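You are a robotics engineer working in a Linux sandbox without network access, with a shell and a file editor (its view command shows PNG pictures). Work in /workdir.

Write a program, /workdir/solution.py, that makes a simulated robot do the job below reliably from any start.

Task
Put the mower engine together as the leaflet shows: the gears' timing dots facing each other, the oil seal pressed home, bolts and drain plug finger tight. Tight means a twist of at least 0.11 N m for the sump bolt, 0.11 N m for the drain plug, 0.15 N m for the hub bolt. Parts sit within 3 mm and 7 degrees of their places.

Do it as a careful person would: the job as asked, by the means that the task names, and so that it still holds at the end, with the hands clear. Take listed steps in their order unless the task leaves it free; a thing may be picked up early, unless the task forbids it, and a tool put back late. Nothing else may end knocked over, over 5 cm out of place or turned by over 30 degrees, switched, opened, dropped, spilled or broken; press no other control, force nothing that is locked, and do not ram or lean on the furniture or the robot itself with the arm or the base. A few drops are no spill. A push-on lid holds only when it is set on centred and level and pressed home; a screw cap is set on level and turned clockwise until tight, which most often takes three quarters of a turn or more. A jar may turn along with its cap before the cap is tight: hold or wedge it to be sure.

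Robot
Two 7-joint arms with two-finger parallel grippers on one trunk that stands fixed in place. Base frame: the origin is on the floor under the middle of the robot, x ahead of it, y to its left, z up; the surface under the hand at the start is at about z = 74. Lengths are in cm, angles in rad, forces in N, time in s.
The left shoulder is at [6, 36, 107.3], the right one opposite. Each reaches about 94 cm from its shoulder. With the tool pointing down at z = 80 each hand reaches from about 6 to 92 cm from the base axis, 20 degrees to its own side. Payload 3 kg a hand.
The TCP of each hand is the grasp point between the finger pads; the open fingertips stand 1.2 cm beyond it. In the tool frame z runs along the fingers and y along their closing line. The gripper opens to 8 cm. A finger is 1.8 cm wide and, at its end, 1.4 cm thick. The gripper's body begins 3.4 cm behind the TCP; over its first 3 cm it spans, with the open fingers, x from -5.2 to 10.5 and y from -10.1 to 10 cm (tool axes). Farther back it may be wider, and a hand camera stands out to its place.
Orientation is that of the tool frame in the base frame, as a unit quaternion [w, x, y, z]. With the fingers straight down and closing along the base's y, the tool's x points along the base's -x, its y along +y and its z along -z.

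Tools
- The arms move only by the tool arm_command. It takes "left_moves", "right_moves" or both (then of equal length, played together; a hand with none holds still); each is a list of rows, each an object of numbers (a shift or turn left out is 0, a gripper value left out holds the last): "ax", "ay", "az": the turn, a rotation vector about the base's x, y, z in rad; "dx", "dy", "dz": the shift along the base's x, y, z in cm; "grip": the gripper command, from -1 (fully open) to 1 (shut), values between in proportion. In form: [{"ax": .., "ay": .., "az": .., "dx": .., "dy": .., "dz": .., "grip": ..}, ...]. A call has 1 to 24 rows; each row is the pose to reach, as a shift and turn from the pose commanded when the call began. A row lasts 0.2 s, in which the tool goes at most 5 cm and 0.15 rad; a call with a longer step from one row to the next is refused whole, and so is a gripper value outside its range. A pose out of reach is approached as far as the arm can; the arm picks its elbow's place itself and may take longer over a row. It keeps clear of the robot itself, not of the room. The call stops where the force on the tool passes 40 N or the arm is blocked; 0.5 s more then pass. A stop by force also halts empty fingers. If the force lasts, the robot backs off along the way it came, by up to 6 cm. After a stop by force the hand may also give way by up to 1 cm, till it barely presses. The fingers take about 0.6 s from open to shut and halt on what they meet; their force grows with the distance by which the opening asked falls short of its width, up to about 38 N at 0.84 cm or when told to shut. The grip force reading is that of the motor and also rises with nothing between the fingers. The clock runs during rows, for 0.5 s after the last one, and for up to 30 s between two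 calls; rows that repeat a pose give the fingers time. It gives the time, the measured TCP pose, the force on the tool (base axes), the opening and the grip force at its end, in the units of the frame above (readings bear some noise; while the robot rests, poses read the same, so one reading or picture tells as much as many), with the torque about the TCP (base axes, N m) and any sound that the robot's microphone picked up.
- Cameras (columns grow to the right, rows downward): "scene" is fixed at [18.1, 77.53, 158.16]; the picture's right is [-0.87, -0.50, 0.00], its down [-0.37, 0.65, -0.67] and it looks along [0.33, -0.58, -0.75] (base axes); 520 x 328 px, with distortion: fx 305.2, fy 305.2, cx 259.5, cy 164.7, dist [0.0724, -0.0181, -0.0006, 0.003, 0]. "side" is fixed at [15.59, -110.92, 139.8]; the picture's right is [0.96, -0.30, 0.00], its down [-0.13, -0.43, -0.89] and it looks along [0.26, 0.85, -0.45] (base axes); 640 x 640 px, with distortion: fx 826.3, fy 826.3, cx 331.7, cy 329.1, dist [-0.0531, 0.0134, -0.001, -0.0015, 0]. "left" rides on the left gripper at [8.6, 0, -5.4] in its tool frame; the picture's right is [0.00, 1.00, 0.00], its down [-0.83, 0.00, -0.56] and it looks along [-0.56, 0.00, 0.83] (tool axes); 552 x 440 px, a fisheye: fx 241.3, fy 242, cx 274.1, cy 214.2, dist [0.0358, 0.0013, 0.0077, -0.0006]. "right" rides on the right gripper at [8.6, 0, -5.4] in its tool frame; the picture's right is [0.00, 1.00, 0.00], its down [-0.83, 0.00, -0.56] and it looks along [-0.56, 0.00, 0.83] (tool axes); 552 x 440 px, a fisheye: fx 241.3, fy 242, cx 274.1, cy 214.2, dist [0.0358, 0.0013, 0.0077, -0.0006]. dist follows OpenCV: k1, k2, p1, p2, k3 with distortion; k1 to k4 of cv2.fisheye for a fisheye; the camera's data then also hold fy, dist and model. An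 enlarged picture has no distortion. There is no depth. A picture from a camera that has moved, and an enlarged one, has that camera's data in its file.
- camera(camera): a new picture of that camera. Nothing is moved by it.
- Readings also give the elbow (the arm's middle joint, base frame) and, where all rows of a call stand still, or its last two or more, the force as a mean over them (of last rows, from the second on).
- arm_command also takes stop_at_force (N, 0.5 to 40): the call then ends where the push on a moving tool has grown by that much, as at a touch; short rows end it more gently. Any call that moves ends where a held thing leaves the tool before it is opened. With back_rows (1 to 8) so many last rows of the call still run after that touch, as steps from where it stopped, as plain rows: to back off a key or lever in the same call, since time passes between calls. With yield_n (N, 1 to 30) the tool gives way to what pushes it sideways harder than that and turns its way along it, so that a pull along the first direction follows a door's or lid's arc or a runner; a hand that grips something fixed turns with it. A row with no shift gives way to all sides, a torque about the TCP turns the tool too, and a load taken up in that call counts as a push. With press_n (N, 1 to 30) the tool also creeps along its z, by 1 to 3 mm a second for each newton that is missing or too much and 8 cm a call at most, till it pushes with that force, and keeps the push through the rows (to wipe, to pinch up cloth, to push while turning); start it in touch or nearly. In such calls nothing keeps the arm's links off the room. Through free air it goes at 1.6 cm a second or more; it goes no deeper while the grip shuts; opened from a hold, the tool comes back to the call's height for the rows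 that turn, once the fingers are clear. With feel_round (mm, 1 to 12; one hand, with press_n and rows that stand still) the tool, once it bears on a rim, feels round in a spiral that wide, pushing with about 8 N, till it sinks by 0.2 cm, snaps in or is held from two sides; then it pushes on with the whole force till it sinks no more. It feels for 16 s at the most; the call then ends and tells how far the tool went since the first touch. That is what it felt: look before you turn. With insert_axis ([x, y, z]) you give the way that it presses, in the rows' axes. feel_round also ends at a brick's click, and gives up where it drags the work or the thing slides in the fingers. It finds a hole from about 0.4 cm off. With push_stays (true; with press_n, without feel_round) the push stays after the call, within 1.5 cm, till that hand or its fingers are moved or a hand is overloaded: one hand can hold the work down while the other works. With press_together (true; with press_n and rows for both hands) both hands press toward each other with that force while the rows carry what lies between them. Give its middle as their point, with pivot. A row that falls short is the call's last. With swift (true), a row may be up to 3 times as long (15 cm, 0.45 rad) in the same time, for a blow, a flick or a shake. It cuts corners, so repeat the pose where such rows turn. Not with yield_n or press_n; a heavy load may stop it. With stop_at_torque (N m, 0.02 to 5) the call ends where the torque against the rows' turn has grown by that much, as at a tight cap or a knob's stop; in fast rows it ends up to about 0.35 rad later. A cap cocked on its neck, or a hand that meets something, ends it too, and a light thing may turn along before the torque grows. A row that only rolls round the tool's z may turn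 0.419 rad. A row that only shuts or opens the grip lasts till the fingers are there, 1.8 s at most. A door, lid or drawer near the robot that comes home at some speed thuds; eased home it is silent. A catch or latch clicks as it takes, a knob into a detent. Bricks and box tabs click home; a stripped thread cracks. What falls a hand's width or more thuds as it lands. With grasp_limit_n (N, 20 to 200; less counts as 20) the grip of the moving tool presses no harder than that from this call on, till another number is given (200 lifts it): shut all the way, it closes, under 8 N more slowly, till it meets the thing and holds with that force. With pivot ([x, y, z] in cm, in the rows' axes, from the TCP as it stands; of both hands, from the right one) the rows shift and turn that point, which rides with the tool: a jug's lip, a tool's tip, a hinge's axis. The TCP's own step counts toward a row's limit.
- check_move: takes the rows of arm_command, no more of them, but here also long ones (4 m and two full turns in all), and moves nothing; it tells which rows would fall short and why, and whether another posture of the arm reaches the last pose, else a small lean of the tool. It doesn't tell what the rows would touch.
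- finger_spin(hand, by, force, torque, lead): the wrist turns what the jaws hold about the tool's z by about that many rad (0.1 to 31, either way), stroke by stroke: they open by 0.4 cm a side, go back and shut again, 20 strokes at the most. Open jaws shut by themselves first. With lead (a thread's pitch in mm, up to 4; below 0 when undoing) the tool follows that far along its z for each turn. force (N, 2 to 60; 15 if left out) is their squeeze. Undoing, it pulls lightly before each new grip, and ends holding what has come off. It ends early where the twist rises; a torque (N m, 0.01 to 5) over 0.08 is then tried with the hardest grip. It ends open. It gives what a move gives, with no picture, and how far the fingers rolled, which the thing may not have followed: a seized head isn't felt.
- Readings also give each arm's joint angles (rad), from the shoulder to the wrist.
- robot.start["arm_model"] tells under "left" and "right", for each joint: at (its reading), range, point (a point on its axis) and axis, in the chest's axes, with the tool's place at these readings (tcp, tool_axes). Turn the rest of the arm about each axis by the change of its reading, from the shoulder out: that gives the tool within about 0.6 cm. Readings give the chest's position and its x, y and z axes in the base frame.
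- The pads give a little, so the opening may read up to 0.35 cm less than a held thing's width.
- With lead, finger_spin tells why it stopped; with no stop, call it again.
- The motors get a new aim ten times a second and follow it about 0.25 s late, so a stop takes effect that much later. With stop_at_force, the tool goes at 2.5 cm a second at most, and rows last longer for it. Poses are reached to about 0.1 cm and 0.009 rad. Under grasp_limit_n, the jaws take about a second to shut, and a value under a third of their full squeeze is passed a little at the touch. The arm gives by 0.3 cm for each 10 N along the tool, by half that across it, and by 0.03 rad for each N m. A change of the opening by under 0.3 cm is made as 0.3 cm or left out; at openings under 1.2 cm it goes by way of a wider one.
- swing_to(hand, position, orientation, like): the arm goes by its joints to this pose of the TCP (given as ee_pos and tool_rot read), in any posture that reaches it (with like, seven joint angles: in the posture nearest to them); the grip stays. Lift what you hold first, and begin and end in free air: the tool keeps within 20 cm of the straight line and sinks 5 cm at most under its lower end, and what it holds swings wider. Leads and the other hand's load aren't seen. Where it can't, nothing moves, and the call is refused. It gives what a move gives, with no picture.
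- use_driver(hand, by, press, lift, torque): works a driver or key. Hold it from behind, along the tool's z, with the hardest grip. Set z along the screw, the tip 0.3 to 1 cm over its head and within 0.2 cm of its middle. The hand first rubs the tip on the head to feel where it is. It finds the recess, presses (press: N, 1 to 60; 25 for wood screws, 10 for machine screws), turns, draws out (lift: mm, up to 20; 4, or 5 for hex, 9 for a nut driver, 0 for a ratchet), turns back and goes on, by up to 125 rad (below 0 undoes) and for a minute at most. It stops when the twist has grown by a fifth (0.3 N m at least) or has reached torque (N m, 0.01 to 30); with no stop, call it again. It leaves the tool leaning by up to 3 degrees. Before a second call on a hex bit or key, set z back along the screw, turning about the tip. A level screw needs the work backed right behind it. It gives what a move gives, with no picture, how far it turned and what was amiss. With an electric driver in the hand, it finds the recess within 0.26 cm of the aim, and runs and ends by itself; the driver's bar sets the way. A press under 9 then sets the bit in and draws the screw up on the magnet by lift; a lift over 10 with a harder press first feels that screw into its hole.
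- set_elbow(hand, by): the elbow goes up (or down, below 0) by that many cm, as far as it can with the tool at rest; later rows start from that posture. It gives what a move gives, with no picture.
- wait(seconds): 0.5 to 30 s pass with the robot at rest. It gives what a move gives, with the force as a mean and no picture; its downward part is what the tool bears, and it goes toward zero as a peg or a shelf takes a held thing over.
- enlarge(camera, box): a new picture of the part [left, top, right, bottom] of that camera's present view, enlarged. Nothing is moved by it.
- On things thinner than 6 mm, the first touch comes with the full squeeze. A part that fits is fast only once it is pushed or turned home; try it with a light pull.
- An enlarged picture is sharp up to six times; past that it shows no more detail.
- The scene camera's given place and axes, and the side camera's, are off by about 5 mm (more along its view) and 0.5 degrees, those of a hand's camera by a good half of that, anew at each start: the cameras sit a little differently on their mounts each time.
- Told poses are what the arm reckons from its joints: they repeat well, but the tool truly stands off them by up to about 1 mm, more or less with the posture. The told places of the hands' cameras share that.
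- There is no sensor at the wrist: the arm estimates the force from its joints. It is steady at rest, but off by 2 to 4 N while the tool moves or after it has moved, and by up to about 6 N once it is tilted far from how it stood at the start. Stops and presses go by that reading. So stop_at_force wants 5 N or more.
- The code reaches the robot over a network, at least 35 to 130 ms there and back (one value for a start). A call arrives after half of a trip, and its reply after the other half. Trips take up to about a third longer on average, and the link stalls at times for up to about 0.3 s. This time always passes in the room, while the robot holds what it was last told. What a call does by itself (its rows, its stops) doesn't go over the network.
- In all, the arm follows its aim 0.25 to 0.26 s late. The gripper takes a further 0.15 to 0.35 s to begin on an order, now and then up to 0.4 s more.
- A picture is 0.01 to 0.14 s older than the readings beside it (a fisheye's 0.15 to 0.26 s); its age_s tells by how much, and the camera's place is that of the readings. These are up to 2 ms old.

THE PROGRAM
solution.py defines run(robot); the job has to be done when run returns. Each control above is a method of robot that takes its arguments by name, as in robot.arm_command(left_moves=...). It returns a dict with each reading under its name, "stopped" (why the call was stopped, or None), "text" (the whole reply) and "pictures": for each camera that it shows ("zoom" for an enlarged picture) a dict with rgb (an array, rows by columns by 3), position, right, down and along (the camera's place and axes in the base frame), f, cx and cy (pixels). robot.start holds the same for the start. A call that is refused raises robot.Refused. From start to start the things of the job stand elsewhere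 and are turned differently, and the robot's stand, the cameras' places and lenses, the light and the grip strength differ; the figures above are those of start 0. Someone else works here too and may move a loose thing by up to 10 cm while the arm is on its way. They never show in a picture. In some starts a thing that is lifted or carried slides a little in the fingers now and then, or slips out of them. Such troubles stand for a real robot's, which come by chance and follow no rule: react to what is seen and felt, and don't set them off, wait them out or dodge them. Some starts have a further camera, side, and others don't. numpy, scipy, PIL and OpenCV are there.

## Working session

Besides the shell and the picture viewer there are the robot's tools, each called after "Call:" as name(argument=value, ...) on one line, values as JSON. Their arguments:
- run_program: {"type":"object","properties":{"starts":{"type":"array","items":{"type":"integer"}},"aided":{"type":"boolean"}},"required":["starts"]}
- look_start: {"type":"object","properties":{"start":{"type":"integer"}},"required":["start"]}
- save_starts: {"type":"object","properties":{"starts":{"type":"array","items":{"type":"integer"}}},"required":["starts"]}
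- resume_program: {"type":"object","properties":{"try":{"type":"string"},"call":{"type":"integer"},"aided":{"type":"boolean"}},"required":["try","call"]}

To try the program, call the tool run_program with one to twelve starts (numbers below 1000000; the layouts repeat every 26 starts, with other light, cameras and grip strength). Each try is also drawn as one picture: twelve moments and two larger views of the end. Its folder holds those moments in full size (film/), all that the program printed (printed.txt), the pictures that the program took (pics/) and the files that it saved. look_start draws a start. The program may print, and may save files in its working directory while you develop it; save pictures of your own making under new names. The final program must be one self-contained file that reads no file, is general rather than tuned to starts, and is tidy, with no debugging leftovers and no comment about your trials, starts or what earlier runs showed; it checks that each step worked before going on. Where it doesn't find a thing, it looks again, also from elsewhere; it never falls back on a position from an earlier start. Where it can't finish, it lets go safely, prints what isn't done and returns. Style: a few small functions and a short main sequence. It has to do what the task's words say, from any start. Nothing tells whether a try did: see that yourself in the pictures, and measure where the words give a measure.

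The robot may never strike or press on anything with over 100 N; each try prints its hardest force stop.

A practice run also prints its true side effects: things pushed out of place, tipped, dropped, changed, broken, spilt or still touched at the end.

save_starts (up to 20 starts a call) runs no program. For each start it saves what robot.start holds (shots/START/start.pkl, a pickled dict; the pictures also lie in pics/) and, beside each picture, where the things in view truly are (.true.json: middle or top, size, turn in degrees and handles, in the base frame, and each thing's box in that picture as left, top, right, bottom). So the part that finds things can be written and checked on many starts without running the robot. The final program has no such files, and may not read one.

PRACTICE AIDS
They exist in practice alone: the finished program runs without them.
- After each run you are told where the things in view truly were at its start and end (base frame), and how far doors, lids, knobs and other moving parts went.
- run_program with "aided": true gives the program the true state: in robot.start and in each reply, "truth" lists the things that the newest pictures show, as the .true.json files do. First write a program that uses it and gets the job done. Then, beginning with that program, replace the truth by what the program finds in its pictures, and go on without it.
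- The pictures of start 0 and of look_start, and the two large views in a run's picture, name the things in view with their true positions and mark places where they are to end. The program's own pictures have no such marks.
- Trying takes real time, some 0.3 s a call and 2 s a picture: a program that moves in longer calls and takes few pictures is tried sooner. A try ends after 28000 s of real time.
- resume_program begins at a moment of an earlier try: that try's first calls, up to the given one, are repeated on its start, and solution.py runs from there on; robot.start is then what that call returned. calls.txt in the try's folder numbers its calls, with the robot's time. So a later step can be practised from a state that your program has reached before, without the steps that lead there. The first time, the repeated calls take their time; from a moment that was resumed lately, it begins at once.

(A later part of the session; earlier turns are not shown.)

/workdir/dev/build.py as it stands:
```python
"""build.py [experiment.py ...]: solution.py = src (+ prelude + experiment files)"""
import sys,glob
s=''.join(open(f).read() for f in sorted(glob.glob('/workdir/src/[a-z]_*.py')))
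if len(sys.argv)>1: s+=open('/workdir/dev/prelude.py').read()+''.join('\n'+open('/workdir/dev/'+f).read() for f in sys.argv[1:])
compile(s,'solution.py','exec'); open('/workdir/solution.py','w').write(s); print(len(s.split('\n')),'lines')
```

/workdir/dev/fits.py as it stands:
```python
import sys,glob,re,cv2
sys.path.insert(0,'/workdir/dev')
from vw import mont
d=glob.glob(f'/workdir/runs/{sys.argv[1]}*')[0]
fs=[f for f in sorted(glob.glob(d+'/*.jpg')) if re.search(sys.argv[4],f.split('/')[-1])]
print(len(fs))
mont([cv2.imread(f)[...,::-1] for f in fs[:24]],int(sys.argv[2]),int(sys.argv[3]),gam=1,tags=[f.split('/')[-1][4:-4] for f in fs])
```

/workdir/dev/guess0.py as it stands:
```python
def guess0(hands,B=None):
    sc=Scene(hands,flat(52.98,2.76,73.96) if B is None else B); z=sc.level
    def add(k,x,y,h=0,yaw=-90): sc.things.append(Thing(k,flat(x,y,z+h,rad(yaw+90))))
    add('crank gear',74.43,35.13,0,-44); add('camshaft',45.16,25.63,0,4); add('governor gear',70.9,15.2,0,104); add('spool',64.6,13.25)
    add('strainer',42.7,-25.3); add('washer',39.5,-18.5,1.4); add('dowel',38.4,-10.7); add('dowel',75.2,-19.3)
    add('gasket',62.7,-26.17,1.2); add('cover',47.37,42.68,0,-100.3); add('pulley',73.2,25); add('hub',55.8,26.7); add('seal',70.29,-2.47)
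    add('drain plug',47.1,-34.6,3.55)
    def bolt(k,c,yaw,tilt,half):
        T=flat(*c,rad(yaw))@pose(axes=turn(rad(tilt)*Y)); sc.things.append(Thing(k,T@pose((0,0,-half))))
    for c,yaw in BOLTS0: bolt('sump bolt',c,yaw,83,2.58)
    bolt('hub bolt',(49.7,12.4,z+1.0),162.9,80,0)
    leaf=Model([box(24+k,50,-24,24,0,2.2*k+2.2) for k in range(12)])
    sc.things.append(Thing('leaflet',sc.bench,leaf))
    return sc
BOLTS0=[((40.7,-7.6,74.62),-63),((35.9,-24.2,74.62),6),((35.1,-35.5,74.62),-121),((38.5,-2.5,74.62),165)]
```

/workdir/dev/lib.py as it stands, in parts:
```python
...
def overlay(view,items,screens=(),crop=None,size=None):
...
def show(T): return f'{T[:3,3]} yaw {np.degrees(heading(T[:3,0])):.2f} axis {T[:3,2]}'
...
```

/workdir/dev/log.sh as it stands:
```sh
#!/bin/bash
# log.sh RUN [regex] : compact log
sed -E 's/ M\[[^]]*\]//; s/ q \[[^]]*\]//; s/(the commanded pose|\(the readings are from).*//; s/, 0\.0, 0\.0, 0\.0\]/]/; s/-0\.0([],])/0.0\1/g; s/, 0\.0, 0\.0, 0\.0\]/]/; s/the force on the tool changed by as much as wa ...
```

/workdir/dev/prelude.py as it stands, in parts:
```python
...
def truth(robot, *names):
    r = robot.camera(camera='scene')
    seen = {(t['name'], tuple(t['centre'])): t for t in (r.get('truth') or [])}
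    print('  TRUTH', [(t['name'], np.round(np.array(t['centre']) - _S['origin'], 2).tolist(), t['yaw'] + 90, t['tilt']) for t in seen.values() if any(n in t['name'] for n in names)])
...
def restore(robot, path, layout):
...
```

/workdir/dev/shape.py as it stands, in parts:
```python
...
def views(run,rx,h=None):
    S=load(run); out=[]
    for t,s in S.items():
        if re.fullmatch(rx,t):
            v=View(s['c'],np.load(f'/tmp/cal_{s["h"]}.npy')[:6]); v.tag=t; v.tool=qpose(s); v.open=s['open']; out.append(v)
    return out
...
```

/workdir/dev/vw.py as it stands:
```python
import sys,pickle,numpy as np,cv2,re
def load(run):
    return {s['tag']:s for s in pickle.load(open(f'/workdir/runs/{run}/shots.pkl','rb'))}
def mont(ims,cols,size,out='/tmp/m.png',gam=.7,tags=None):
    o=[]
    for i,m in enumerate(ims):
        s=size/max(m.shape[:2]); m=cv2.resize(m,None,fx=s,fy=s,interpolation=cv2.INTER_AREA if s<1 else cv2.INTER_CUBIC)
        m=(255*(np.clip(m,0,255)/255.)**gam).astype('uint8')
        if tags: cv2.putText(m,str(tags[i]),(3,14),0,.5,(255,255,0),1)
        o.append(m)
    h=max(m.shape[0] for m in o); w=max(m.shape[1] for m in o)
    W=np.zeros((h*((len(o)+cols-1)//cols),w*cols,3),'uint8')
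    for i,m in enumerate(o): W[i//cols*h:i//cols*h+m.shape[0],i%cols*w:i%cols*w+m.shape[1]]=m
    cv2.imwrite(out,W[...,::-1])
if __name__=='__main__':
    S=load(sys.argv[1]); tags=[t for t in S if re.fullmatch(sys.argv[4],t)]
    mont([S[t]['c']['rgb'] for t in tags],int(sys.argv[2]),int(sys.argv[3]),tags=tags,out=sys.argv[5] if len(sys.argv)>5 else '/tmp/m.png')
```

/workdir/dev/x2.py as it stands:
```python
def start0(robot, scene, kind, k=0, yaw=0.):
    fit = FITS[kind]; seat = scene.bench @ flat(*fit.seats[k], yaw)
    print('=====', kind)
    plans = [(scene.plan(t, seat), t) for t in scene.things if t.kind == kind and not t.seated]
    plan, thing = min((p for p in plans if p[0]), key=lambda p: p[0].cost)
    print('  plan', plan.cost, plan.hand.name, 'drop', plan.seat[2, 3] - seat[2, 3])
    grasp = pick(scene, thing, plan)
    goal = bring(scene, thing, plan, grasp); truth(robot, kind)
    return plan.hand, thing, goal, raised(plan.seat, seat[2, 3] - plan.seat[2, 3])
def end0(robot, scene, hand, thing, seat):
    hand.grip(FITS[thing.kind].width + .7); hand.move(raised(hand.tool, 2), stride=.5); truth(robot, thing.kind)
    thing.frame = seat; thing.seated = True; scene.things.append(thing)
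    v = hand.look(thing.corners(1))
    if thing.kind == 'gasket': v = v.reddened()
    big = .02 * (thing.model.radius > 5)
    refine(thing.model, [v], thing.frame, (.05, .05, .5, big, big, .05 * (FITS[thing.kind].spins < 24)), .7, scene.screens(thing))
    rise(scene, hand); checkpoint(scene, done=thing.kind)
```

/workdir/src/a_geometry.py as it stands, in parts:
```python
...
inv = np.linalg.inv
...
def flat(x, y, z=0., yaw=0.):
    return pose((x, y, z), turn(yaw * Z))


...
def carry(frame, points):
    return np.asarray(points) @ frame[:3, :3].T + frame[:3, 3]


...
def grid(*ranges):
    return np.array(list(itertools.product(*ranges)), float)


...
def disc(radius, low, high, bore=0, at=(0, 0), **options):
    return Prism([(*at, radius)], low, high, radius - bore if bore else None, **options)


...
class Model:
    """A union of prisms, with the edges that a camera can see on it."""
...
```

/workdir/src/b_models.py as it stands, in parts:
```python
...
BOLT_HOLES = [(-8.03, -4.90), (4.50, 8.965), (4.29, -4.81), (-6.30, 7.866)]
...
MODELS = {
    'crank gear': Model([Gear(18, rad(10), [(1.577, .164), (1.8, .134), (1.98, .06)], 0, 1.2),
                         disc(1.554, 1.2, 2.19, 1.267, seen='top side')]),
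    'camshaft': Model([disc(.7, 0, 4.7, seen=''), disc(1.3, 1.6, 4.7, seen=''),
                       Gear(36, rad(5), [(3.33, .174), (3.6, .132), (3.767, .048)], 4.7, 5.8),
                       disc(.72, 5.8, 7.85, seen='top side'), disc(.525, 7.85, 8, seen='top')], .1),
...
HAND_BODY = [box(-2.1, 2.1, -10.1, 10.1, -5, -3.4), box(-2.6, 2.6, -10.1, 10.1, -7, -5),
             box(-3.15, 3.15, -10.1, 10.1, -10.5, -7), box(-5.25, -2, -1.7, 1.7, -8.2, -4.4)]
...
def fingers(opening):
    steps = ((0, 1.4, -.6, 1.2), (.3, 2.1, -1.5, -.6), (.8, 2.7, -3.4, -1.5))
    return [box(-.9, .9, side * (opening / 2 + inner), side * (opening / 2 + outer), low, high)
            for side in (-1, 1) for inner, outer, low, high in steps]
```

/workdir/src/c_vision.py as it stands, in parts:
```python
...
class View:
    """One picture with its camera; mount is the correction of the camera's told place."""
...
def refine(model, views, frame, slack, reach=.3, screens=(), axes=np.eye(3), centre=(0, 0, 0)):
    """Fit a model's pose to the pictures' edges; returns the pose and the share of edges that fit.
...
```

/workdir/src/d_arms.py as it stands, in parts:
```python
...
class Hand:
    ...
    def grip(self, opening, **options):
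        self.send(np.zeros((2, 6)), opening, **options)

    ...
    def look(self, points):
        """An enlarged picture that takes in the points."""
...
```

Call:
resume_program(try="015_start0", call=313, aided=true)

```text
start 0: the program crashed; ended at 599 s after 78 calls; force stops 0; side effects: none; picture: runs/017_start0/film.png
truly, at the start (base frame, cm): crank gear middle [74.5, 35.2, 75.1], turned -44.0 degrees; camshaft middle [45.2, 25.7, 78.0], turned 4.0 degrees; governor gear middle [70.9, 15.2, 75.1], turned 104.0 degrees; governor spool middle [64.6, 13.3, 74.7], turned 79.0 degrees; oil strainer middle [42.7, -25.3, 75.5], turned -86.0 degrees; thrust washer middle [39.5, -18.5, 75.5], turned -90.0 degrees; dowel pin middle [75.2, -19.3, 75.2], turned -74.0 degrees; dowel pin middle [38.4, -10.7, 75.2], turned 82.0 degrees; sump gasket middle [61.1, -23.8, 75.3], turned -90.0 degrees; sump cover middle [46.2, 45.4, 76.6], turned -100.0 degrees; drive pulley middle [73.2, 25.0, 74.9], turned 44.0 degrees; drive hub middle [55.9, 26.7, 75.6], turned -152.0 degrees; oil seal middle [70.3, -2.4, 74.4], turned -92.0 degrees; sump bolt middle [35.9, -24.2, 74.6], turned -108.0 degrees; sump bolt middle [35.1, -35.5, 74.6], turned -31.0 degrees; sump bolt middle [40.7, -7.6, 74.7], turned 27.0 degrees
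truly, at the end (base frame, cm): sump gasket middle [51.4, 5.3, 82.1], turned -90.0 degrees; sump cover middle [51.4, 5.2, 84.8], turned -90.0 degrees; drive pulley middle [73.2, 25.0, 74.9], turned 44.0 degrees; drive hub middle [55.9, 26.7, 75.6], turned -152.0 degrees; oil seal middle [70.3, -2.4, 74.4], turned -92.0 degrees; sump bolt middle [38.7, -13.4, 74.7], turned 123.0 degrees; sump bolt middle [57.3, -2.0, 84.3], turned -135.0 degrees; sump bolt middle [41.2, -6.7, 74.7], turned 72.0 degrees; sump bolt middle [38.6, -2.5, 74.6], turned -85.0 degrees; drain plug middle [47.0, -34.5, 78.9], turned -90.0 degrees; hub bolt middle [48.1, 12.9, 75.5], turned 19.0 degrees
   0.45 ] yaw -57.2 axis [ 0.54  -0.835  0.099] moved [ 0.    -0.004 -0.014] turned [ 1.138  0.749 -0.46 ]
   382 t585 arm_c l 2x[0.0, 0.0, 0.0, 0.0, 0.0, 0.0] g6.0  -> [-12.6, -10.58, 5.1] side 34 tilt 39.9 F[-0.5, -0.4, 1.0] M[-0.19, 0.02, -0.07] o5.98 g0.1
   383 t588 arm_c l 10x[-0.0, -0.01, -3.58, 0.02, 0.01, -0.01] {'stop_at_force': 10.0} -> [-12.58, -10.61, 1.58] side 32 tilt 40.1 F[-1.1, 0.0, -1.1] M[-0.05, -0.15, 0.11] o5.98 g0.0
   384 t590 arm_c l 2x[0.0, 0.0, 0.0, 0.0, 0.0, 0.0] g0.0 {'grasp_limit_n': 200} -> [-12.58, -10.6, 1.58] side 32 tilt 40.1 F[-1.2, 0.0, -1.1] M[-0.07, -0.16, 0.11] o5.11 g37.9
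   385 t591 arm_c l 5x[0.0, 0.0, 2.99, 0.0, 0.0, 0.0]  -> [-12.62, -10.6, 4.49] side 32 tilt 40.1 F[-0.8, 1.2, -1.9] M[-0.12, -0.26, -0.02] o5.11 g37.7
   386 t592 swing l   -> [-14.07, -12.04, 4.59] side 34 tilt 40.0 F[-1.1, 1.9, -0.4] M[-0.41, -0.08, -0.1] o5.11 g38.0 dq 0.03 q [1.237, 0.616, -0.148, 2.03, -0.881, 0.829, -0.714]
   387 t594 arm_c l 4x[0.0, 0.0, -1.44, 0.0, 0.0, 0.0] {'stop_at_force': 10.0} -> [-14.05, -12.08, 3.12] side 34 tilt 40.0 F[-0.7, 0.0, 0.6] M[-0.17, -0.09, 0.07] o5.11 g38.6
   388 t596 arm_c l 6x[0.0, 0.0, -1.4, 0.0, 0.0, 0.0] {'stop_at_force': 10.0} -> [-14.08, -12.06, 1.77] side 34 tilt 40.0 F[1.0, 1.1, 0.7] M[-0.2, 0.13, 0.01] o5.11 g37.9
   389 t597 arm_c l 2x[0.0, 0.0, 0.0, 0.0, 0.0, 0.0] g6.6  -> [-14.07, -12.07, 1.73] side 34 tilt 40.0 F[0.1, 1.2, -1.0] M[-0.26, -0.04, 0.07] o6.6 g0.1
   390 t599 arm_c l 6x[0.01, -0.0, 9.03, -0.0, -0.0, 0.0]  -> [-14.09, -12.1, 10.75] side 34 tilt 40.0 F[-1.6, 0.1, 0.3] M[-0.17, -0.1, -0.01] o6.6 g0.1
  fit_0391_023_sumpbolt share 0.53 at [-14.565  -9.036   0.45 ] yaw -22.0 axis [ 0.927 -0.364  0.088] moved [0.077 0.184 0.014] turned [ 0.424  1.326 -3.694]
  fit_0391_024_sumpbolt share 0.80 at [-14.361  -8.585   0.386] yaw -25.0 axis [ 0.907 -0.409  0.096] moved [-0.062 -0.103 -0.064] turned [-0.215 -0.42   2.851]
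Traceback (most recent call last):
  File "solution.py", line 1183, in run
    for k, b in zip((2, 0, 3, 1), bolts): insert0(robot, scene, b, k)
                                          ~~~~~~~^^^^^^^^^^^^^^^^^^^^
  File "solution.py", line 1161, in insert0
    hand = plan.hand
           ^^^^^^^^^
AttributeError: 'NoneType' object has no attribute 'hand'
```

```bash
cd /workdir && dev/log.sh 017 "fit_|TRUTH|plan|shift|left|TOUCH|CHECK|g0.0 \{" 220 | head -60; python3 dev/fits.py 017 6 300 .
```

```text
  fit_0317_001_sumpbolt share 0.79 at [-15.631 -37.118   0.263] yaw -150.6 axis [-0.863 -0.489  0.128] moved [-0.03   0.19   0.035] turned [-0.158  0.316  2.971]
  fit_0317_002_sumpbolt share 0.79 at [-15.634 -37.101   0.287] yaw -150.5 axis [-0.863 -0.49   0.128] moved [-0.043  0.057  0.024] turned [ 0.01  -0.018  0.07 ]
  fit_0318_003_sumpbolt share 0.77 at [-19.663 -27.556   0.344] yaw 12.4 axis [0.974 0.206 0.095] moved [-0.042 -0.205  0.116] turned [-0.245  1.555  2.999]
  fit_0318_004_sumpbolt share 0.77 at [-19.67  -27.548   0.396] yaw 12.4 axis [0.974 0.207 0.092] moved [-0.007  0.008  0.052] turned [-0.026  0.125  0.03 ]
  fit_0320_005_sumpbolt share 0.68 at [-13.73   -8.28    0.341] yaw -56.2 axis [ 0.554 -0.825  0.111] moved [ 0.061 -0.003  0.113] turned [ 0.509  0.368 -2.004]
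  fit_0320_006_sumpbolt share 0.70 at [-13.77   -8.278   0.436] yaw -56.2 axis [ 0.554 -0.825  0.112] moved [-0.04   0.002  0.096] turned [-0.066 -0.045  0.066]
  fit_0321_007_sumpbolt share 0.68 at [-12.023  -6.331   0.242] yaw 156.0 axis [-0.907  0.405  0.116] moved [-0.074 -0.043  0.014] turned [-0.125 -0.284 -0.193]
  fit_0321_008_sumpbolt share 0.68 at [-12.023  -6.332   0.245] yaw 156.0 axis [-0.908  0.403  0.116] moved [ 0.    -0.001  0.003] turned [-0.01  -0.021  0.078]
plan 4.170688680068595 left 0.780000023094294 1.194774433288515
  fit_0325_009_sumpbolt share 0.89 at [-15.609 -37.048   0.44 ] yaw -150.7 axis [-0.866 -0.489  0.105] moved [ 0.024 -0.067  0.154] turned [ 0.635 -1.119 -0.152]
  fit_0328_010_sumpbolt share 0.78 at [-15.61  -37.049   0.44 ] yaw -150.8 axis [-0.867 -0.487  0.106] moved [-0.    -0.031 -0.001] turned [-0.022  0.039 -0.121]
   331 t513 arm_c l 2x[0.0, 0.0, 0.0] g0.0 {'grasp_limit_n': 200} -> [-18.22, -38.48, 1.35] side -151 tilt 1.2 F[-0.7, 0.6, -0.3] o0.62 g37.8
  fit_0340_011_sumpbolt share 0.53 at [ 4.186 -4.796 11.912] yaw 75.1 axis [0.001 0.    1.   ] moved [-0.053 -0.022 -0.001] turned [0. 0. 0.]
  fit_0340_012_sumpbolt share 0.78 at [ 4.128 -4.907 11.854] yaw 75.0 axis [ 0.012 -0.026  1.   ] moved [-0.111 -0.132 -0.059] turned [ 1.499  0.621 -0.005]
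  fit_0341_013_cover share 0.43 at [-0.122 -0.056  8.089] yaw -0.0 axis [ 0. -0.  1.] moved [-0.122 -0.056 -0.031] turned [0. 0. 0.]
  TRUTH [('sump bolt', [-17.09, -26.95, 0.52], -18.0, 83), ('sump bolt', [4.31, -4.55, 14.02], -26.0, 1), ('sump bolt', [-12.29, -10.35, 0.62], 117.0, 83), ('sump bolt', [-14.39, -5.25, 0.52], 5.0, 83), ('hub bolt', [-4.
left 0.06820551593320769
  TRUTH [('sump bolt', [-17.09, -26.95, 0.52], -18.0, 83), ('sump bolt', [4.31, -4.65, 11.82], -26.0, 1), ('sump bolt', [-12.29, -10.35, 0.62], 117.0, 83), ('sump bolt', [-14.39, -5.25, 0.52], 5.0, 83), ('hub bolt', [-4.
  TRUTH [('sump bolt', [-17.09, -26.95, 0.52], -18.0, 83), ('sump bolt', [4.31, -4.75, 10.22], -45.0, 0), ('sump bolt', [-12.29, -10.35, 0.62], 117.0, 83), ('sump bolt', [-14.39, -5.25, 0.52], 5.0, 83), ('hub bolt', [-4.
  fit_0349_014_sumpbolt share 0.43 at [ 4.274 -4.784  8.201] yaw 0.0 axis [0. 0. 1.] moved [-0.016  0.026  0.201] turned [0. 0. 0.]
CHECKPOINT 350 {}
plan 4.039758137170269 left 0.780000023094294 1.143689492098801
  fit_0353_015_sumpbolt share 0.83 at [-19.737 -27.53    0.414] yaw 12.8 axis [0.972 0.213 0.102] moved [0.053 0.018 0.018] turned [ 0.113 -0.531  0.398]
  fit_0356_016_sumpbolt share 0.83 at [-19.716 -27.521   0.45 ] yaw 12.8 axis [0.971 0.213 0.103] moved [0.021 0.009 0.036] turned [ 0.02  -0.092  0.009]
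   359 t551 arm_c l 2x[0.0, 0.0, 0.0] g0.0 {'grasp_limit_n': 200} -> [-16.81, -26.9, 1.38] side 13 tilt 0.5 F[-0.8, 2.2, -1.8] o0.65 g38.1
  fit_0365_017_sumpbolt share 0.74 at [-8.122 -5.045 11.93 ] yaw 45.0 axis [ 0.    -0.003  1.   ] moved [-0.076 -0.115 -0.014] turned [0. 0. 0.]
  fit_0365_018_sumpbolt share 0.78 at [-8.195 -5.111 11.83 ] yaw 45.0 axis [0.016 0.011 1.   ] moved [-0.149 -0.18  -0.114] turned [-0.825  0.915  0.001]
  fit_0366_019_cover share 0.37 at [ 0.02  -0.011  8.063] yaw -0.0 axis [ 0. -0.  1.] moved [ 0.02  -0.011 -0.057] turned [0. 0. 0.]
  TRUTH [('sump bolt', [-7.89, -4.65, 14.12], -33.0, 0), ('sump bolt', [4.31, -4.75, 10.22], -45.0, 0), ('sump bolt', [-12.29, -10.35, 0.62], 117.0, 83), ('sump bolt', [-14.39, -5.25, 0.52], 5.0, 83), ('hub bolt', [-4.89
left 0.12014970000255393
  TRUTH [('sump bolt', [-7.89, -4.85, 11.82], -33.0, 0), ('sump bolt', [4.31, -4.75, 10.22], -45.0, 0), ('sump bolt', [-12.29, -10.35, 0.62], 117.0, 83), ('sump bolt', [-14.39, -5.25, 0.52], 5.0, 83), ('hub bolt', [-4.89
  TRUTH [('sump bolt', [-8.59, -6.55, 12.42], -89.0, 59), ('sump bolt', [4.31, -4.75, 10.22], -45.0, 0), ('sump bolt', [-12.29, -10.35, 0.62], 117.0, 83), ('sump bolt', [-14.39, -5.25, 0.52], 5.0, 83), ('hub bolt', [-4.8
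  fit_0374_020_sumpbolt share 0.26 at [-8.026 -4.924  7.808] yaw 0.0 axis [0. 0. 1.] moved [ 0.004 -0.024 -0.192] turned [0. 0. 0.]
CHECKPOINT 375 {}
shift 9.939634838312053 left 6.0 [-15.43   -9.873   0.436] yaw -56.2 axis [ 0.554 -0.825  0.112]
  fit_0378_021_sumpbolt share 0.77 at [-13.904  -8.393   0.463] yaw -56.7 axis [ 0.546 -0.829  0.123] moved [-0.014  0.005  0.027] turned [-0.512 -0.344 -0.556]
  fit_0381_022_sumpbolt share 0.75 at [-13.903  -8.367   0.45 ] yaw -57.2 axis [ 0.54  -0.835  0.099] moved [ 0.    -0.004 -0.014] turned [ 1.138  0.749 -0.46 ]
   384 t590 arm_c l 2x[0.0, 0.0, 0.0] g0.0 {'grasp_limit_n': 200} -> [-12.58, -10.6, 1.58] side 32 tilt 40.1 F[-1.2, 0.0, -1.1] o5.11 g37.9
  fit_0391_023_sumpbolt share 0.53 at [-14.565  -9.036   0.45 ] yaw -22.0 axis [ 0.927 -0.364  0.088] moved [0.077 0.184 0.014] turned [ 0.424  1.326 -3.694]
  fit_0391_024_sumpbolt share 0.80 at [-14.361  -8.585   0.386] yaw -25.0 axis [ 0.907 -0.409  0.096] moved [-0.062 -0.103 -0.064] turned [-0.215 -0.42   2.851]
    hand = plan.hand
24
```

View /tmp/m.png

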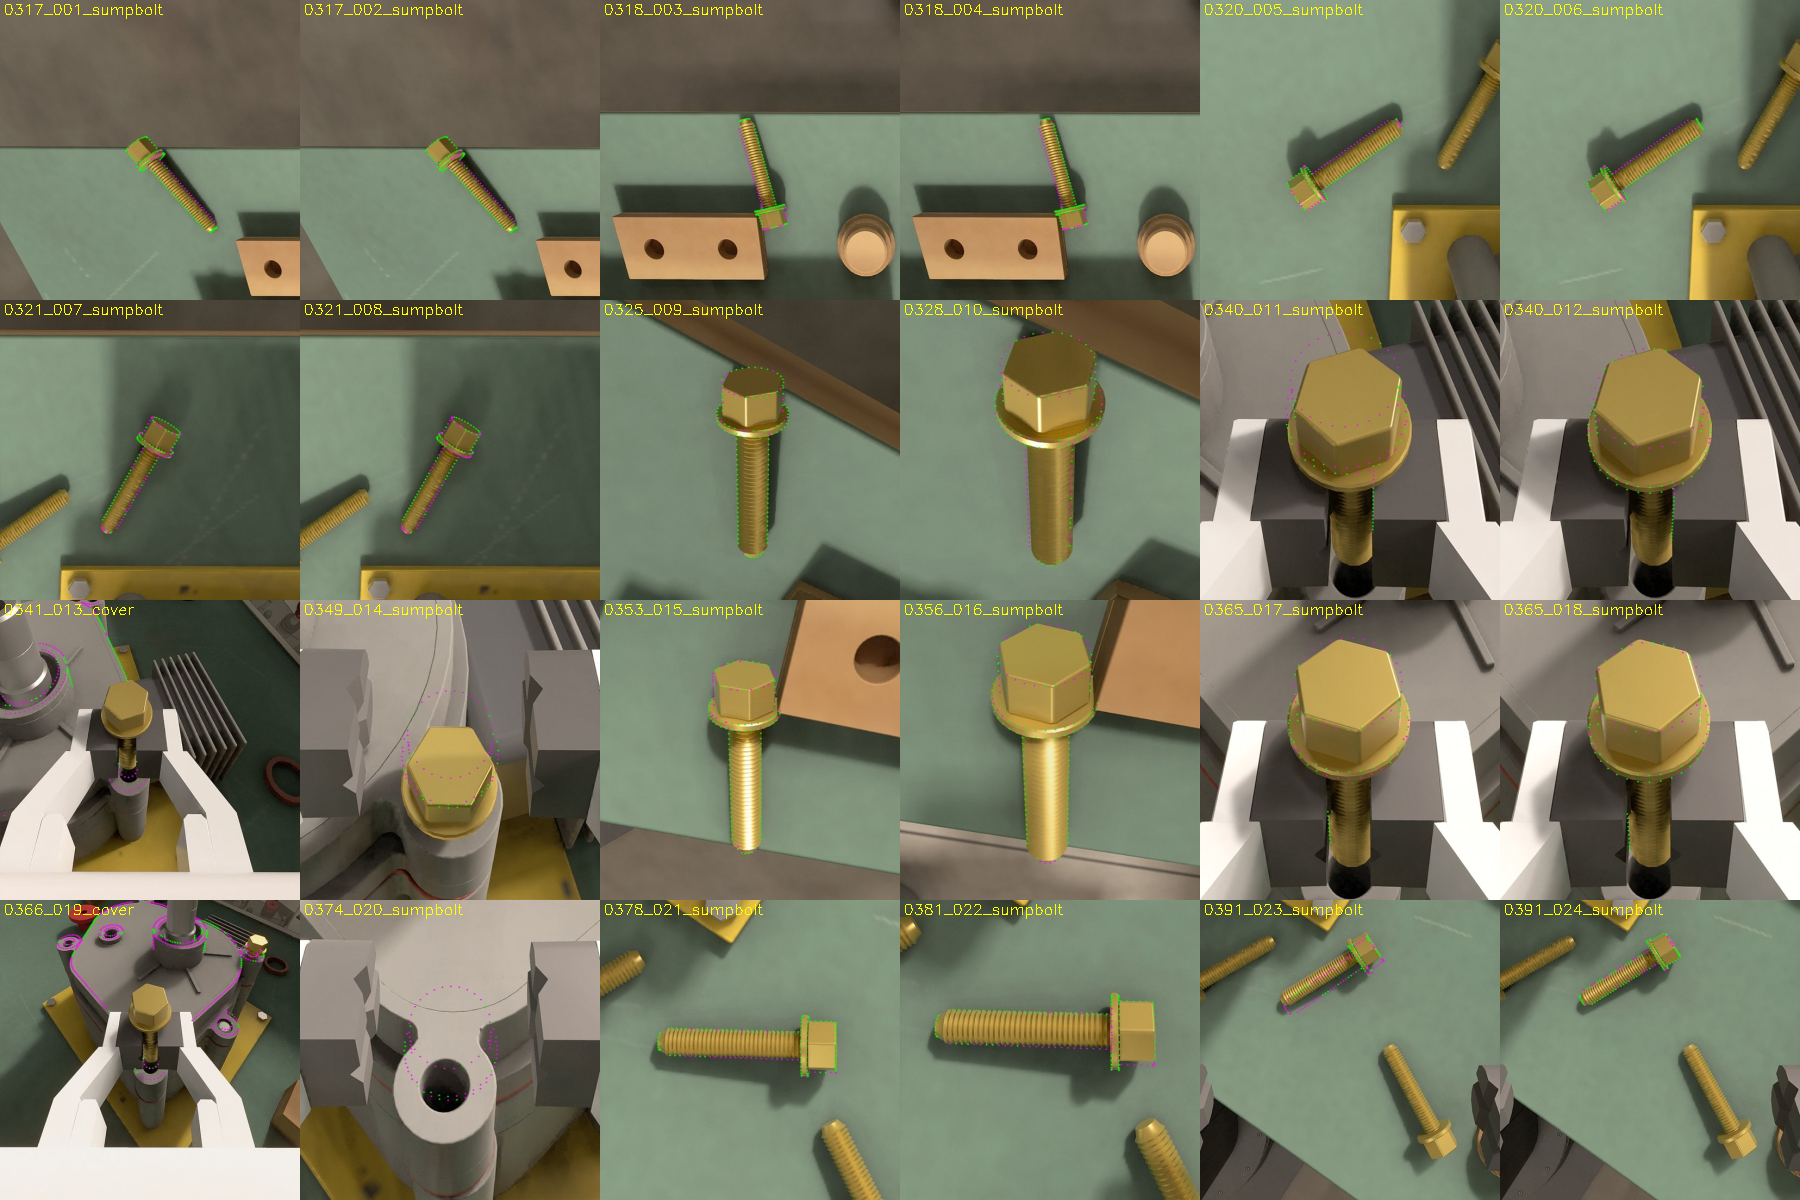

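```bash
cd /workdir && grep -E "^   (33[89]|34[0-8]|36[2-9]|37[0-3]) " runs/017_start0/printed.txt | cut -c1-260; cat dev/shape.py; ls runs/017_start0/pics | tr '\n' ' '
```

```text
   338 t523 swing l   -> [4.13, -5.33, 16.05] side 73 tilt 82.7 F[0.3, 1.4, -0.6] M[-0.05, 0.02, -0.13] o0.62 g37.8 dq 0.00 q [1.07, 1.15, -0.213, 1.025, -0.876, 1.974, -0.86]
   339 t525 arm_c l 4x[0.0, 0.0, -1.04, 0.0, 0.0, 0.0] {'stop_at_force': 10.0} -> [4.12, -5.35, 14.97] side 73 tilt 82.7 F[0.4, 2.0, 2.1] M[-0.32, 0.09, -0.07] o0.62 g37.5
   342 t526 arm_c l 3x[-0.04, 0.16, -0.36, -0.03, -0.01, 0.0]  -> [4.08, -5.24, 14.6] side 81 tilt 81.6 F[-0.9, 2.1, 1.0] M[-0.34, 0.02, -0.14] o0.62 g38.0
   344 t529 arm_c l 12x[0.0, 0.0, -2.31, -0.0, -0.0, -0.0] {'stop_at_force': 10} -> [4.1, -5.28, 12.33] side 82 tilt 81.6 F[0.1, -1.8, 2.7] M[-0.28, 0.02, -0.18] o0.62 g37.8
   346 t531 arm_c l 2x[0.0, 0.0, 0.0, 0.0, 0.0, 0.0] g2.5  -> [4.1, -5.24, 12.29] side 81 tilt 81.6 F[-0.8, 2.5, 0.8] M[-0.14, 0.0, -0.17] o2.42 g0.0
   348 t533 arm_c l 7x[-0.02, -0.01, 2.5, 0.0, -0.0, 0.0]  -> [4.1, -5.21, 14.81] side 81 tilt 81.6 F[-0.6, 1.7, 0.0] M[-0.01, 0.07, -0.11] o2.42 g0.0
   362 t556 swing l   -> [-13.05, -9.47, 16.0] side 16 tilt 55.8 F[0.8, 0.5, 0.6] M[-0.2, 0.06, 0.04] o0.65 g38.0 dq 0.03 q [1.215, 0.527, -0.066, 1.88, -0.777, 1.417, -1.052]
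   363 t558 swing l   -> [-8.44, -5.39, 16.0] side 45 tilt 84.7 F[-1.1, 2.9, 0.6] M[-0.22, 0.09, -0.24] o0.65 g37.9 dq 0.02 q [1.286, 0.667, -0.136, 1.904, -1.145, 1.635, -0.559]
   364 t559 arm_c l 4x[0.0, 0.0, -1.06, 0.0, 0.0, 0.0] {'stop_at_force': 10.0} -> [-8.47, -5.39, 14.99] side 45 tilt 84.7 F[-0.1, 2.0, 2.1] M[-0.4, 0.14, -0.08] o0.65 g37.7
   367 t561 arm_c l 3x[0.1, 0.1, -0.44, -0.0, -0.0, -0.0]  -> [-8.39, -5.22, 14.53] side 45 tilt 84.7 F[-0.6, 1.5, 1.8] M[-0.27, 0.08, -0.11] o0.65 g38.0
   369 t564 arm_c l 12x[0.0, 0.0, -2.36, 0.0, 0.0, 0.0] {'stop_at_force': 10} -> [-8.42, -5.34, 12.19] side 44 tilt 84.6 F[-4.1, 0.4, 2.0] M[-0.19, 0.1, -0.11] o0.65 g37.9
   371 t565 arm_c l 2x[0.0, 0.0, 0.0, 0.0, 0.0, 0.0] g2.5  -> [-8.43, -5.41, 12.22] side 44 tilt 84.6 F[-1.8, -0.5, 2.7] M[-0.21, 0.03, -0.1] o2.45 g0.0
   373 t568 arm_c l 8x[-0.07, -0.16, 2.57, 0.0, 0.0, -0.0]  -> [-8.43, -5.41, 14.73] side 44 tilt 84.6 F[-1.0, 1.1, 0.0] M[-0.12, -0.02, -0.12] o2.45 g0.0
from lib import *
from scipy.spatial import cKDTree
def views(run,rx,h=None):
    S=load(run); out=[]
    for t,s in S.items():
        if re.fullmatch(rx,t):
            v=View(s['c'],np.load(f'/tmp/cal_{s["h"]}.npy')[:6]); v.tag=t; v.tool=qpose(s); v.open=s['open']; out.append(v)
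    return out
def bench(h): return np.load(f'/tmp/cal_{h}.npy')[6:].reshape(4,4)
def shapefit(build,p0,V,T,slack,reach=(.3,.2,.12,.08,.05,.05),screens=(),fixed=()):
    """build(dict)->Model; fits the dict's numbers and the pose together"""
    keys=[k for k in p0 if k not in fixed]; p=dict(p0); slack=np.array(slack,float); fr=np.flatnonzero(slack)
    for R in reach:
        M=build(p); rows=[]
        for v in V:
            P,n,_=v.model_edges(M,T,screens)
            if len(P)<3: continue
            px=v.pixels(P); sc=v.scale(T[:3,3]); w=max(2,R*sc); off,ok=v.match(px,n,w)
            rows.append((v,P[ok],n[ok],px[ok],off[ok],.3*w))
        J=[]
        for k in keys:
            M2=build({**p,k:p[k]+.02}); col=[]
            for v,P,n,px,off,s in rows:
                P2=v.model_edges(M2,T,screens)[0]
                if not len(P) or not len(P2): col.append(np.zeros(len(P))); continue
                d,i=cKDTree(P2).query(P)
                col.append(np.where(d<.08,((v.pixels(P2[i])-px)*n).sum(1),0)/.02/s)
            J.append(np.concatenate(col))
        for k in fr:
            e=np.zeros(6); e[k]=1e-3; T2=shifted(turned(T,e[3:],T[:3,3]),e[:3])
            J.append(np.concatenate([((v.pixels(carry(T2@inv(T),P))-px)*n).sum(1)/1e-3/s for v,P,n,px,off,s in rows]))
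        J=np.array(J).T; r=-np.concatenate([o/s for *_,o,s in rows]); d=np.zeros(J.shape[1])
        pri=np.diag(np.r_[np.full(len(keys),1/.1**2),1/slack[fr]**2])
        for _ in range(8):
            w=1/(1+(r+J@d)**2)**1.5; H=(J.T*w)@J+pri; d=-np.linalg.solve(H,(J.T*w)@r)
        for k,x in zip(keys,d): p[k]+=x
        e=np.zeros(6); e[fr]=d[len(keys):]; T=shifted(turned(T,e[3:],T[:3,3]),e[:3])
    sd=np.sqrt(np.diag(np.linalg.inv(H)))
    print({k:round(float(p[k]),3) for k in p},'weak:',[k for k,s in zip(keys,sd) if s>.015],show(T))
    return p,T
def ortho(v,B,x0,x1,y0,y1,z,k=16,lines=5):
    xs=np.arange(x1,x0,-1/k); ys=np.arange(y1,y0,-1/k)
    P=np.stack([*np.meshgrid(xs,ys,indexing='ij'),np.full((len(xs),len(ys)),z)],-1)
    im=cv2.remap(v.rgb,v.pixels(carry(B,P)).astype('f4'),None,cv2.INTER_CUBIC)
    if lines:
        for x in range(int(np.ceil(x0/lines))*lines,int(x1),lines): r=int((x1-x)*k); im[r,::3]=255; cv2.putText(im,str(x),(2,r-2),0,.45,(255,255,0),1)
        for y in range(int(np.ceil(y0/lines))*lines,int(y1),lines): c=int((y1-y)*k); im[::3,c]=255; cv2.putText(im,str(y),(c+2,12),0,.45,(255,255,0),1)
    return im
364_zoom.json 364_zoom.png 365_zoom.json 365_zoom.png 367_zoom.json 367_zoom.png 368_zoom.json 368_zoom.png 372_zoom.json 372_zoom.png 376_zoom.json 376_zoom.png 388_zoom.json 388_zoom.png 389_zoom.json 389_zoom.png 391_scene.json 391_scene.png 393_scene.json 393_scene.png 395_scene.json 395_scene.png 397_zoom.json 397_zoom.png 401_zoom.json 401_zoom.png 404_zoom.json 404_zoom.png 414_zoom.json 414_zoom.png 415_zoom.json 415_zoom.png 417_scene.json 417_scene.png 419_scene.json 419_scene.png 421_scene.json 421_scene.png 423_zoom.json 423_zoom.png 427_zoom.json 427_zoom.png 430_zoom.json 430_zoom.png 441_zoom.json 441_zoom.png 
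```

```bash
cd /workdir && cat > dev/x7.py <<'E'
def run(robot):
    robot, scene, _ = restore(robot, '/workdir/runs/017_start0/state_0350.pkl', 0)
    hand = scene.hands[0]; P = carry(scene.bench, (*BOLT_HOLES[0], 12)) + 2.5 * grid((-1, 1), (-1, 1), (-1, 1))
    hand.look(P); truth(robot, 'sump bolt')
    for o in (1.0, 1.3, 1.6, 2.0, 2.5):
        hand.grip(o); truth(robot, 'sump bolt'); hand.look(P)
E
python3 dev/build.py guess0.py x2.py x5.py x7.py; sed -n 366,373p runs/017_start0/calls.txt
```

```text
1177 lines
366 559.6 s enlarge
367 560.9 s arm_command
368 561.0 s camera
369 564.0 s arm_command
370 564.0 s camera
371 565.4 s arm_command
372 565.5 s camera
373 567.7 s arm_command
```

Call:
resume_program(try="017_start0", call=370, aided=true)

```text
start 0: the program ran to its end; ended at 572 s after 18 calls; force stops 0; side effects: none; picture: runs/018_start0/film.png
truly, at the start (base frame, cm): crank gear middle [74.5, 35.2, 75.1], turned -44.0 degrees; camshaft middle [45.2, 25.7, 78.0], turned 4.0 degrees; governor gear middle [70.9, 15.2, 75.1], turned 104.0 degrees; governor spool middle [64.6, 13.3, 74.7], turned 79.0 degrees; oil strainer middle [42.7, -25.3, 75.5], turned -86.0 degrees; thrust washer middle [39.5, -18.5, 75.5], turned -90.0 degrees; dowel pin middle [75.2, -19.3, 75.2], turned -74.0 degrees; dowel pin middle [38.4, -10.7, 75.2], turned 82.0 degrees; sump gasket middle [61.1, -23.8, 75.3], turned -90.0 degrees; sump cover middle [46.2, 45.4, 76.6], turned -100.0 degrees; drive pulley middle [73.2, 25.0, 74.9], turned 44.0 degrees; drive hub middle [55.9, 26.7, 75.6], turned -152.0 degrees; oil seal middle [70.3, -2.4, 74.4], turned -92.0 degrees; sump bolt middle [35.9, -24.2, 74.6], turned -108.0 degrees; sump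 bolt middle [35.1, -35.5, 74.6], turned -31.0 degrees; sump bolt middle [40.7, -7.6, 74.7], turned 27.0 degrees
truly, at the end (base frame, cm): dowel pin middle [51.1, -3.5, 82.0], turned -12.0 degrees; sump gasket middle [51.3, 5.2, 82.1], turned -90.0 degrees; sump cover middle [51.4, 5.2, 84.8], turned -90.0 degrees; drive pulley middle [73.2, 25.0, 74.9], turned 44.0 degrees; drive hub middle [55.9, 26.7, 75.6], turned -152.0 degrees; oil seal middle [70.3, -2.4, 74.4], turned -92.0 degrees; sump bolt middle [44.3, -2.8, 87.0], turned -121.0 degrees; sump bolt middle [57.3, -2.0, 84.3], turned -135.0 degrees; sump bolt middle [40.7, -7.6, 74.7], turned 27.0 degrees; sump bolt middle [38.6, -2.5, 74.6], turned -85.0 degrees; drain plug middle [47.0, -34.5, 78.9], turned -90.0 degrees; hub bolt middle [48.1, 12.9, 75.5], turned 19.0 degrees; leaflet middle [89.2, 3.4, 87.3], turned -93.0 degrees
   351 t564 wait r  {'seconds': 0.5} -> [-22.98, -64.76, 38.01] side -180 tilt 0.2 F[1.2, 1.1, 1.1] M[-0.1, 0.22, 0.06] o1.63 g0.2
  TRUTH [('sump bolt', [-7.79, -4.75, 13.72], -33.0, 1), ('sump bolt', [4.31, -4.75, 10.22], -45.0, 0), ('sump bolt', [-12.29, -10.35, 0.62], 117.0, 83), ('sump bolt', [-14.39, -5.25, 0.52], 5.0, 83)]
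   354 t566 arm_c l 2x[0.0, 0.0, 0.0, 0.0, 0.0, 0.0] g1.0  -> [-8.37, -5.26, 14.05] side 46 tilt 84.7 F[-0.6, 1.3, 1.2] M[-0.28, 0.04, -0.04] o1.03 g0.1
  TRUTH [('sump bolt', [-8.69, -5.55, 12.92], -31.0, 28), ('sump bolt', [4.31, -4.75, 10.22], -45.0, 0), ('sump bolt', [-12.29, -10.35, 0.62], 117.0, 83), ('sump bolt', [-14.39, -5.25, 0.52], 5.0, 83)]
   357 t567 arm_c l 2x[0.0, 0.0, 0.0, 0.0, 0.0, 0.0] g1.3  -> [-8.37, -5.26, 14.05] side 46 tilt 84.7 F[-0.6, 1.3, 1.2] M[-0.28, 0.04, -0.04] o1.34 g0.0
  TRUTH [('sump bolt', [-8.69, -5.55, 12.92], -31.0, 28), ('sump bolt', [4.31, -4.75, 10.22], -45.0, 0), ('sump bolt', [-12.29, -10.35, 0.62], 117.0, 83), ('sump bolt', [-14.39, -5.25, 0.52], 5.0, 83)]
   360 t568 arm_c l 2x[0.0, 0.0, 0.0, 0.0, 0.0, 0.0] g1.6  -> [-8.37, -5.27, 14.05] side 46 tilt 84.7 F[-0.5, 1.3, 1.2] M[-0.29, 0.04, -0.03] o1.63 g0.0
  TRUTH [('sump bolt', [-8.69, -5.55, 12.92], -31.0, 28), ('sump bolt', [4.31, -4.75, 10.22], -45.0, 0), ('sump bolt', [-12.29, -10.35, 0.62], 117.0, 83), ('sump bolt', [-14.39, -5.25, 0.52], 5.0, 83)]
   363 t570 arm_c l 2x[0.0, 0.0, 0.0, 0.0, 0.0, 0.0] g2.0  -> [-8.37, -5.27, 14.05] side 46 tilt 84.7 F[-0.6, 1.2, 1.2] M[-0.29, 0.04, -0.03] o2.04 g0.1
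  TRUTH [('sump bolt', [-8.69, -5.55, 12.92], -31.0, 28), ('sump bolt', [4.31, -4.75, 10.22], -45.0, 0), ('sump bolt', [-12.29, -10.35, 0.62], 117.0, 83), ('sump bolt', [-14.39, -5.25, 0.52], 5.0, 83)]
   366 t571 arm_c l 2x[0.0, 0.0, 0.0, 0.0, 0.0, 0.0] g2.5  -> [-8.37, -5.26, 14.05] side 46 tilt 84.7 F[-0.6, 1.3, 1.2] M[-0.28, 0.04, -0.03] o2.54 g0.0
  TRUTH [('sump bolt', [-8.69, -5.55, 12.92], -31.0, 28), ('sump bolt', [4.31, -4.75, 10.22], -45.0, 0), ('sump bolt', [-12.29, -10.35, 0.62], 117.0, 83), ('sump bolt', [-14.39, -5.25, 0.52], 5.0, 83)]
```

```bash
cd /workdir && cat >> dev/lib.py <<'E'
import os
def run_views(run, mounts=None):
    """call number -> View of each look of a run"""
    d=glob.glob(f'/workdir/runs/{run}*')[0]; logs=[]
    with open(d+'/views.pkl','rb') as f:
        while True:
            try: logs.append(pickle.load(f))
            except EOFError: break
    pics=sorted(glob.glob(d+'/pics/*_zoom.png'),key=lambda p:int(p.split('/')[-1].split('_')[0]))[-len(logs):]
    out={}
    for l,p in zip(logs,pics):
        j=json.load(open(p[:-4]+'.json')); assert np.allclose(j['position'],l['lens']['position'],atol=.02),(p,l['call'])
        v=View({**l['lens'],'rgb':np.ascontiguousarray(cv2.imread(p)[...,::-1])},l['mount'],[(Model(HAND_BODY+fingers(l['opening'])),l['tool'])])
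        v.tool,v.hand,v.call=l['tool'],l['hand'],l['call']; out[l['call']]=v
    return out
def state(run,n): return pickle.load(open(glob.glob(f'/workdir/runs/{run}*')[0]+f'/state_{n:04d}.pkl','rb'))
E
cat > dev/q1.py <<'E'
from lib import *
V=run_views('017'); st=state('017',350); B=st['bench']; print(B[:3,3],st['mounts'])
C=B@flat(0,0,8.12); M=MODELS['cover']; ims=[]
for n in (366,341,374):
    v=V[n]
    T,s=refine(M,[v],C,(.3,.3,.1,0,0,0),.5); print(n,s,show(inv(B)@T))
    ims.append(overlay(v,[(M,T)]))
for n,k in ((374,0),(365,0),(340,2)):
    v=V[n]; E=Model([disc(.985,0,2.96,.453,BOLT_HOLES[k],seen='top')],.06)
    T,s=refine(E,[v],C,(.3,.3,0,0,0,0),.4); print(n,s,show(inv(B)@T)); ims.append(overlay(v,[(E,T)]))
mont(ims,3,640)
E
cd dev; python3 q1.py
```

```text
[52.991  2.753 74.078] [array([ 0.256, -0.186,  0.108,  0.002,  0.   , -0.003]), array([-0.092, -0.167, -0.083, -0.004,  0.003, -0.004])]
366 0.7107542959037035 [-0.177 -0.142  8.031] yaw 0.00 axis [0. 0. 1.]
341 0.36079122287091586 [-0.14   0.071  8.1  ] yaw 0.00 axis [0. 0. 1.]
374 0.5650203282037832 [-0.234 -0.111  8.129] yaw 0.00 axis [0. 0. 1.]
374 0.6477317902033392 [-0.233 -0.1    8.12 ] yaw 0.00 axis [0. 0. 1.]
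365 0.5647706469338016 [ 0.018 -0.     8.12 ] yaw 0.00 axis [0. 0. 1.]
340 0.5533584327831191 [-0.123  0.24   8.12 ] yaw 0.00 axis [0. 0. 1.]
```

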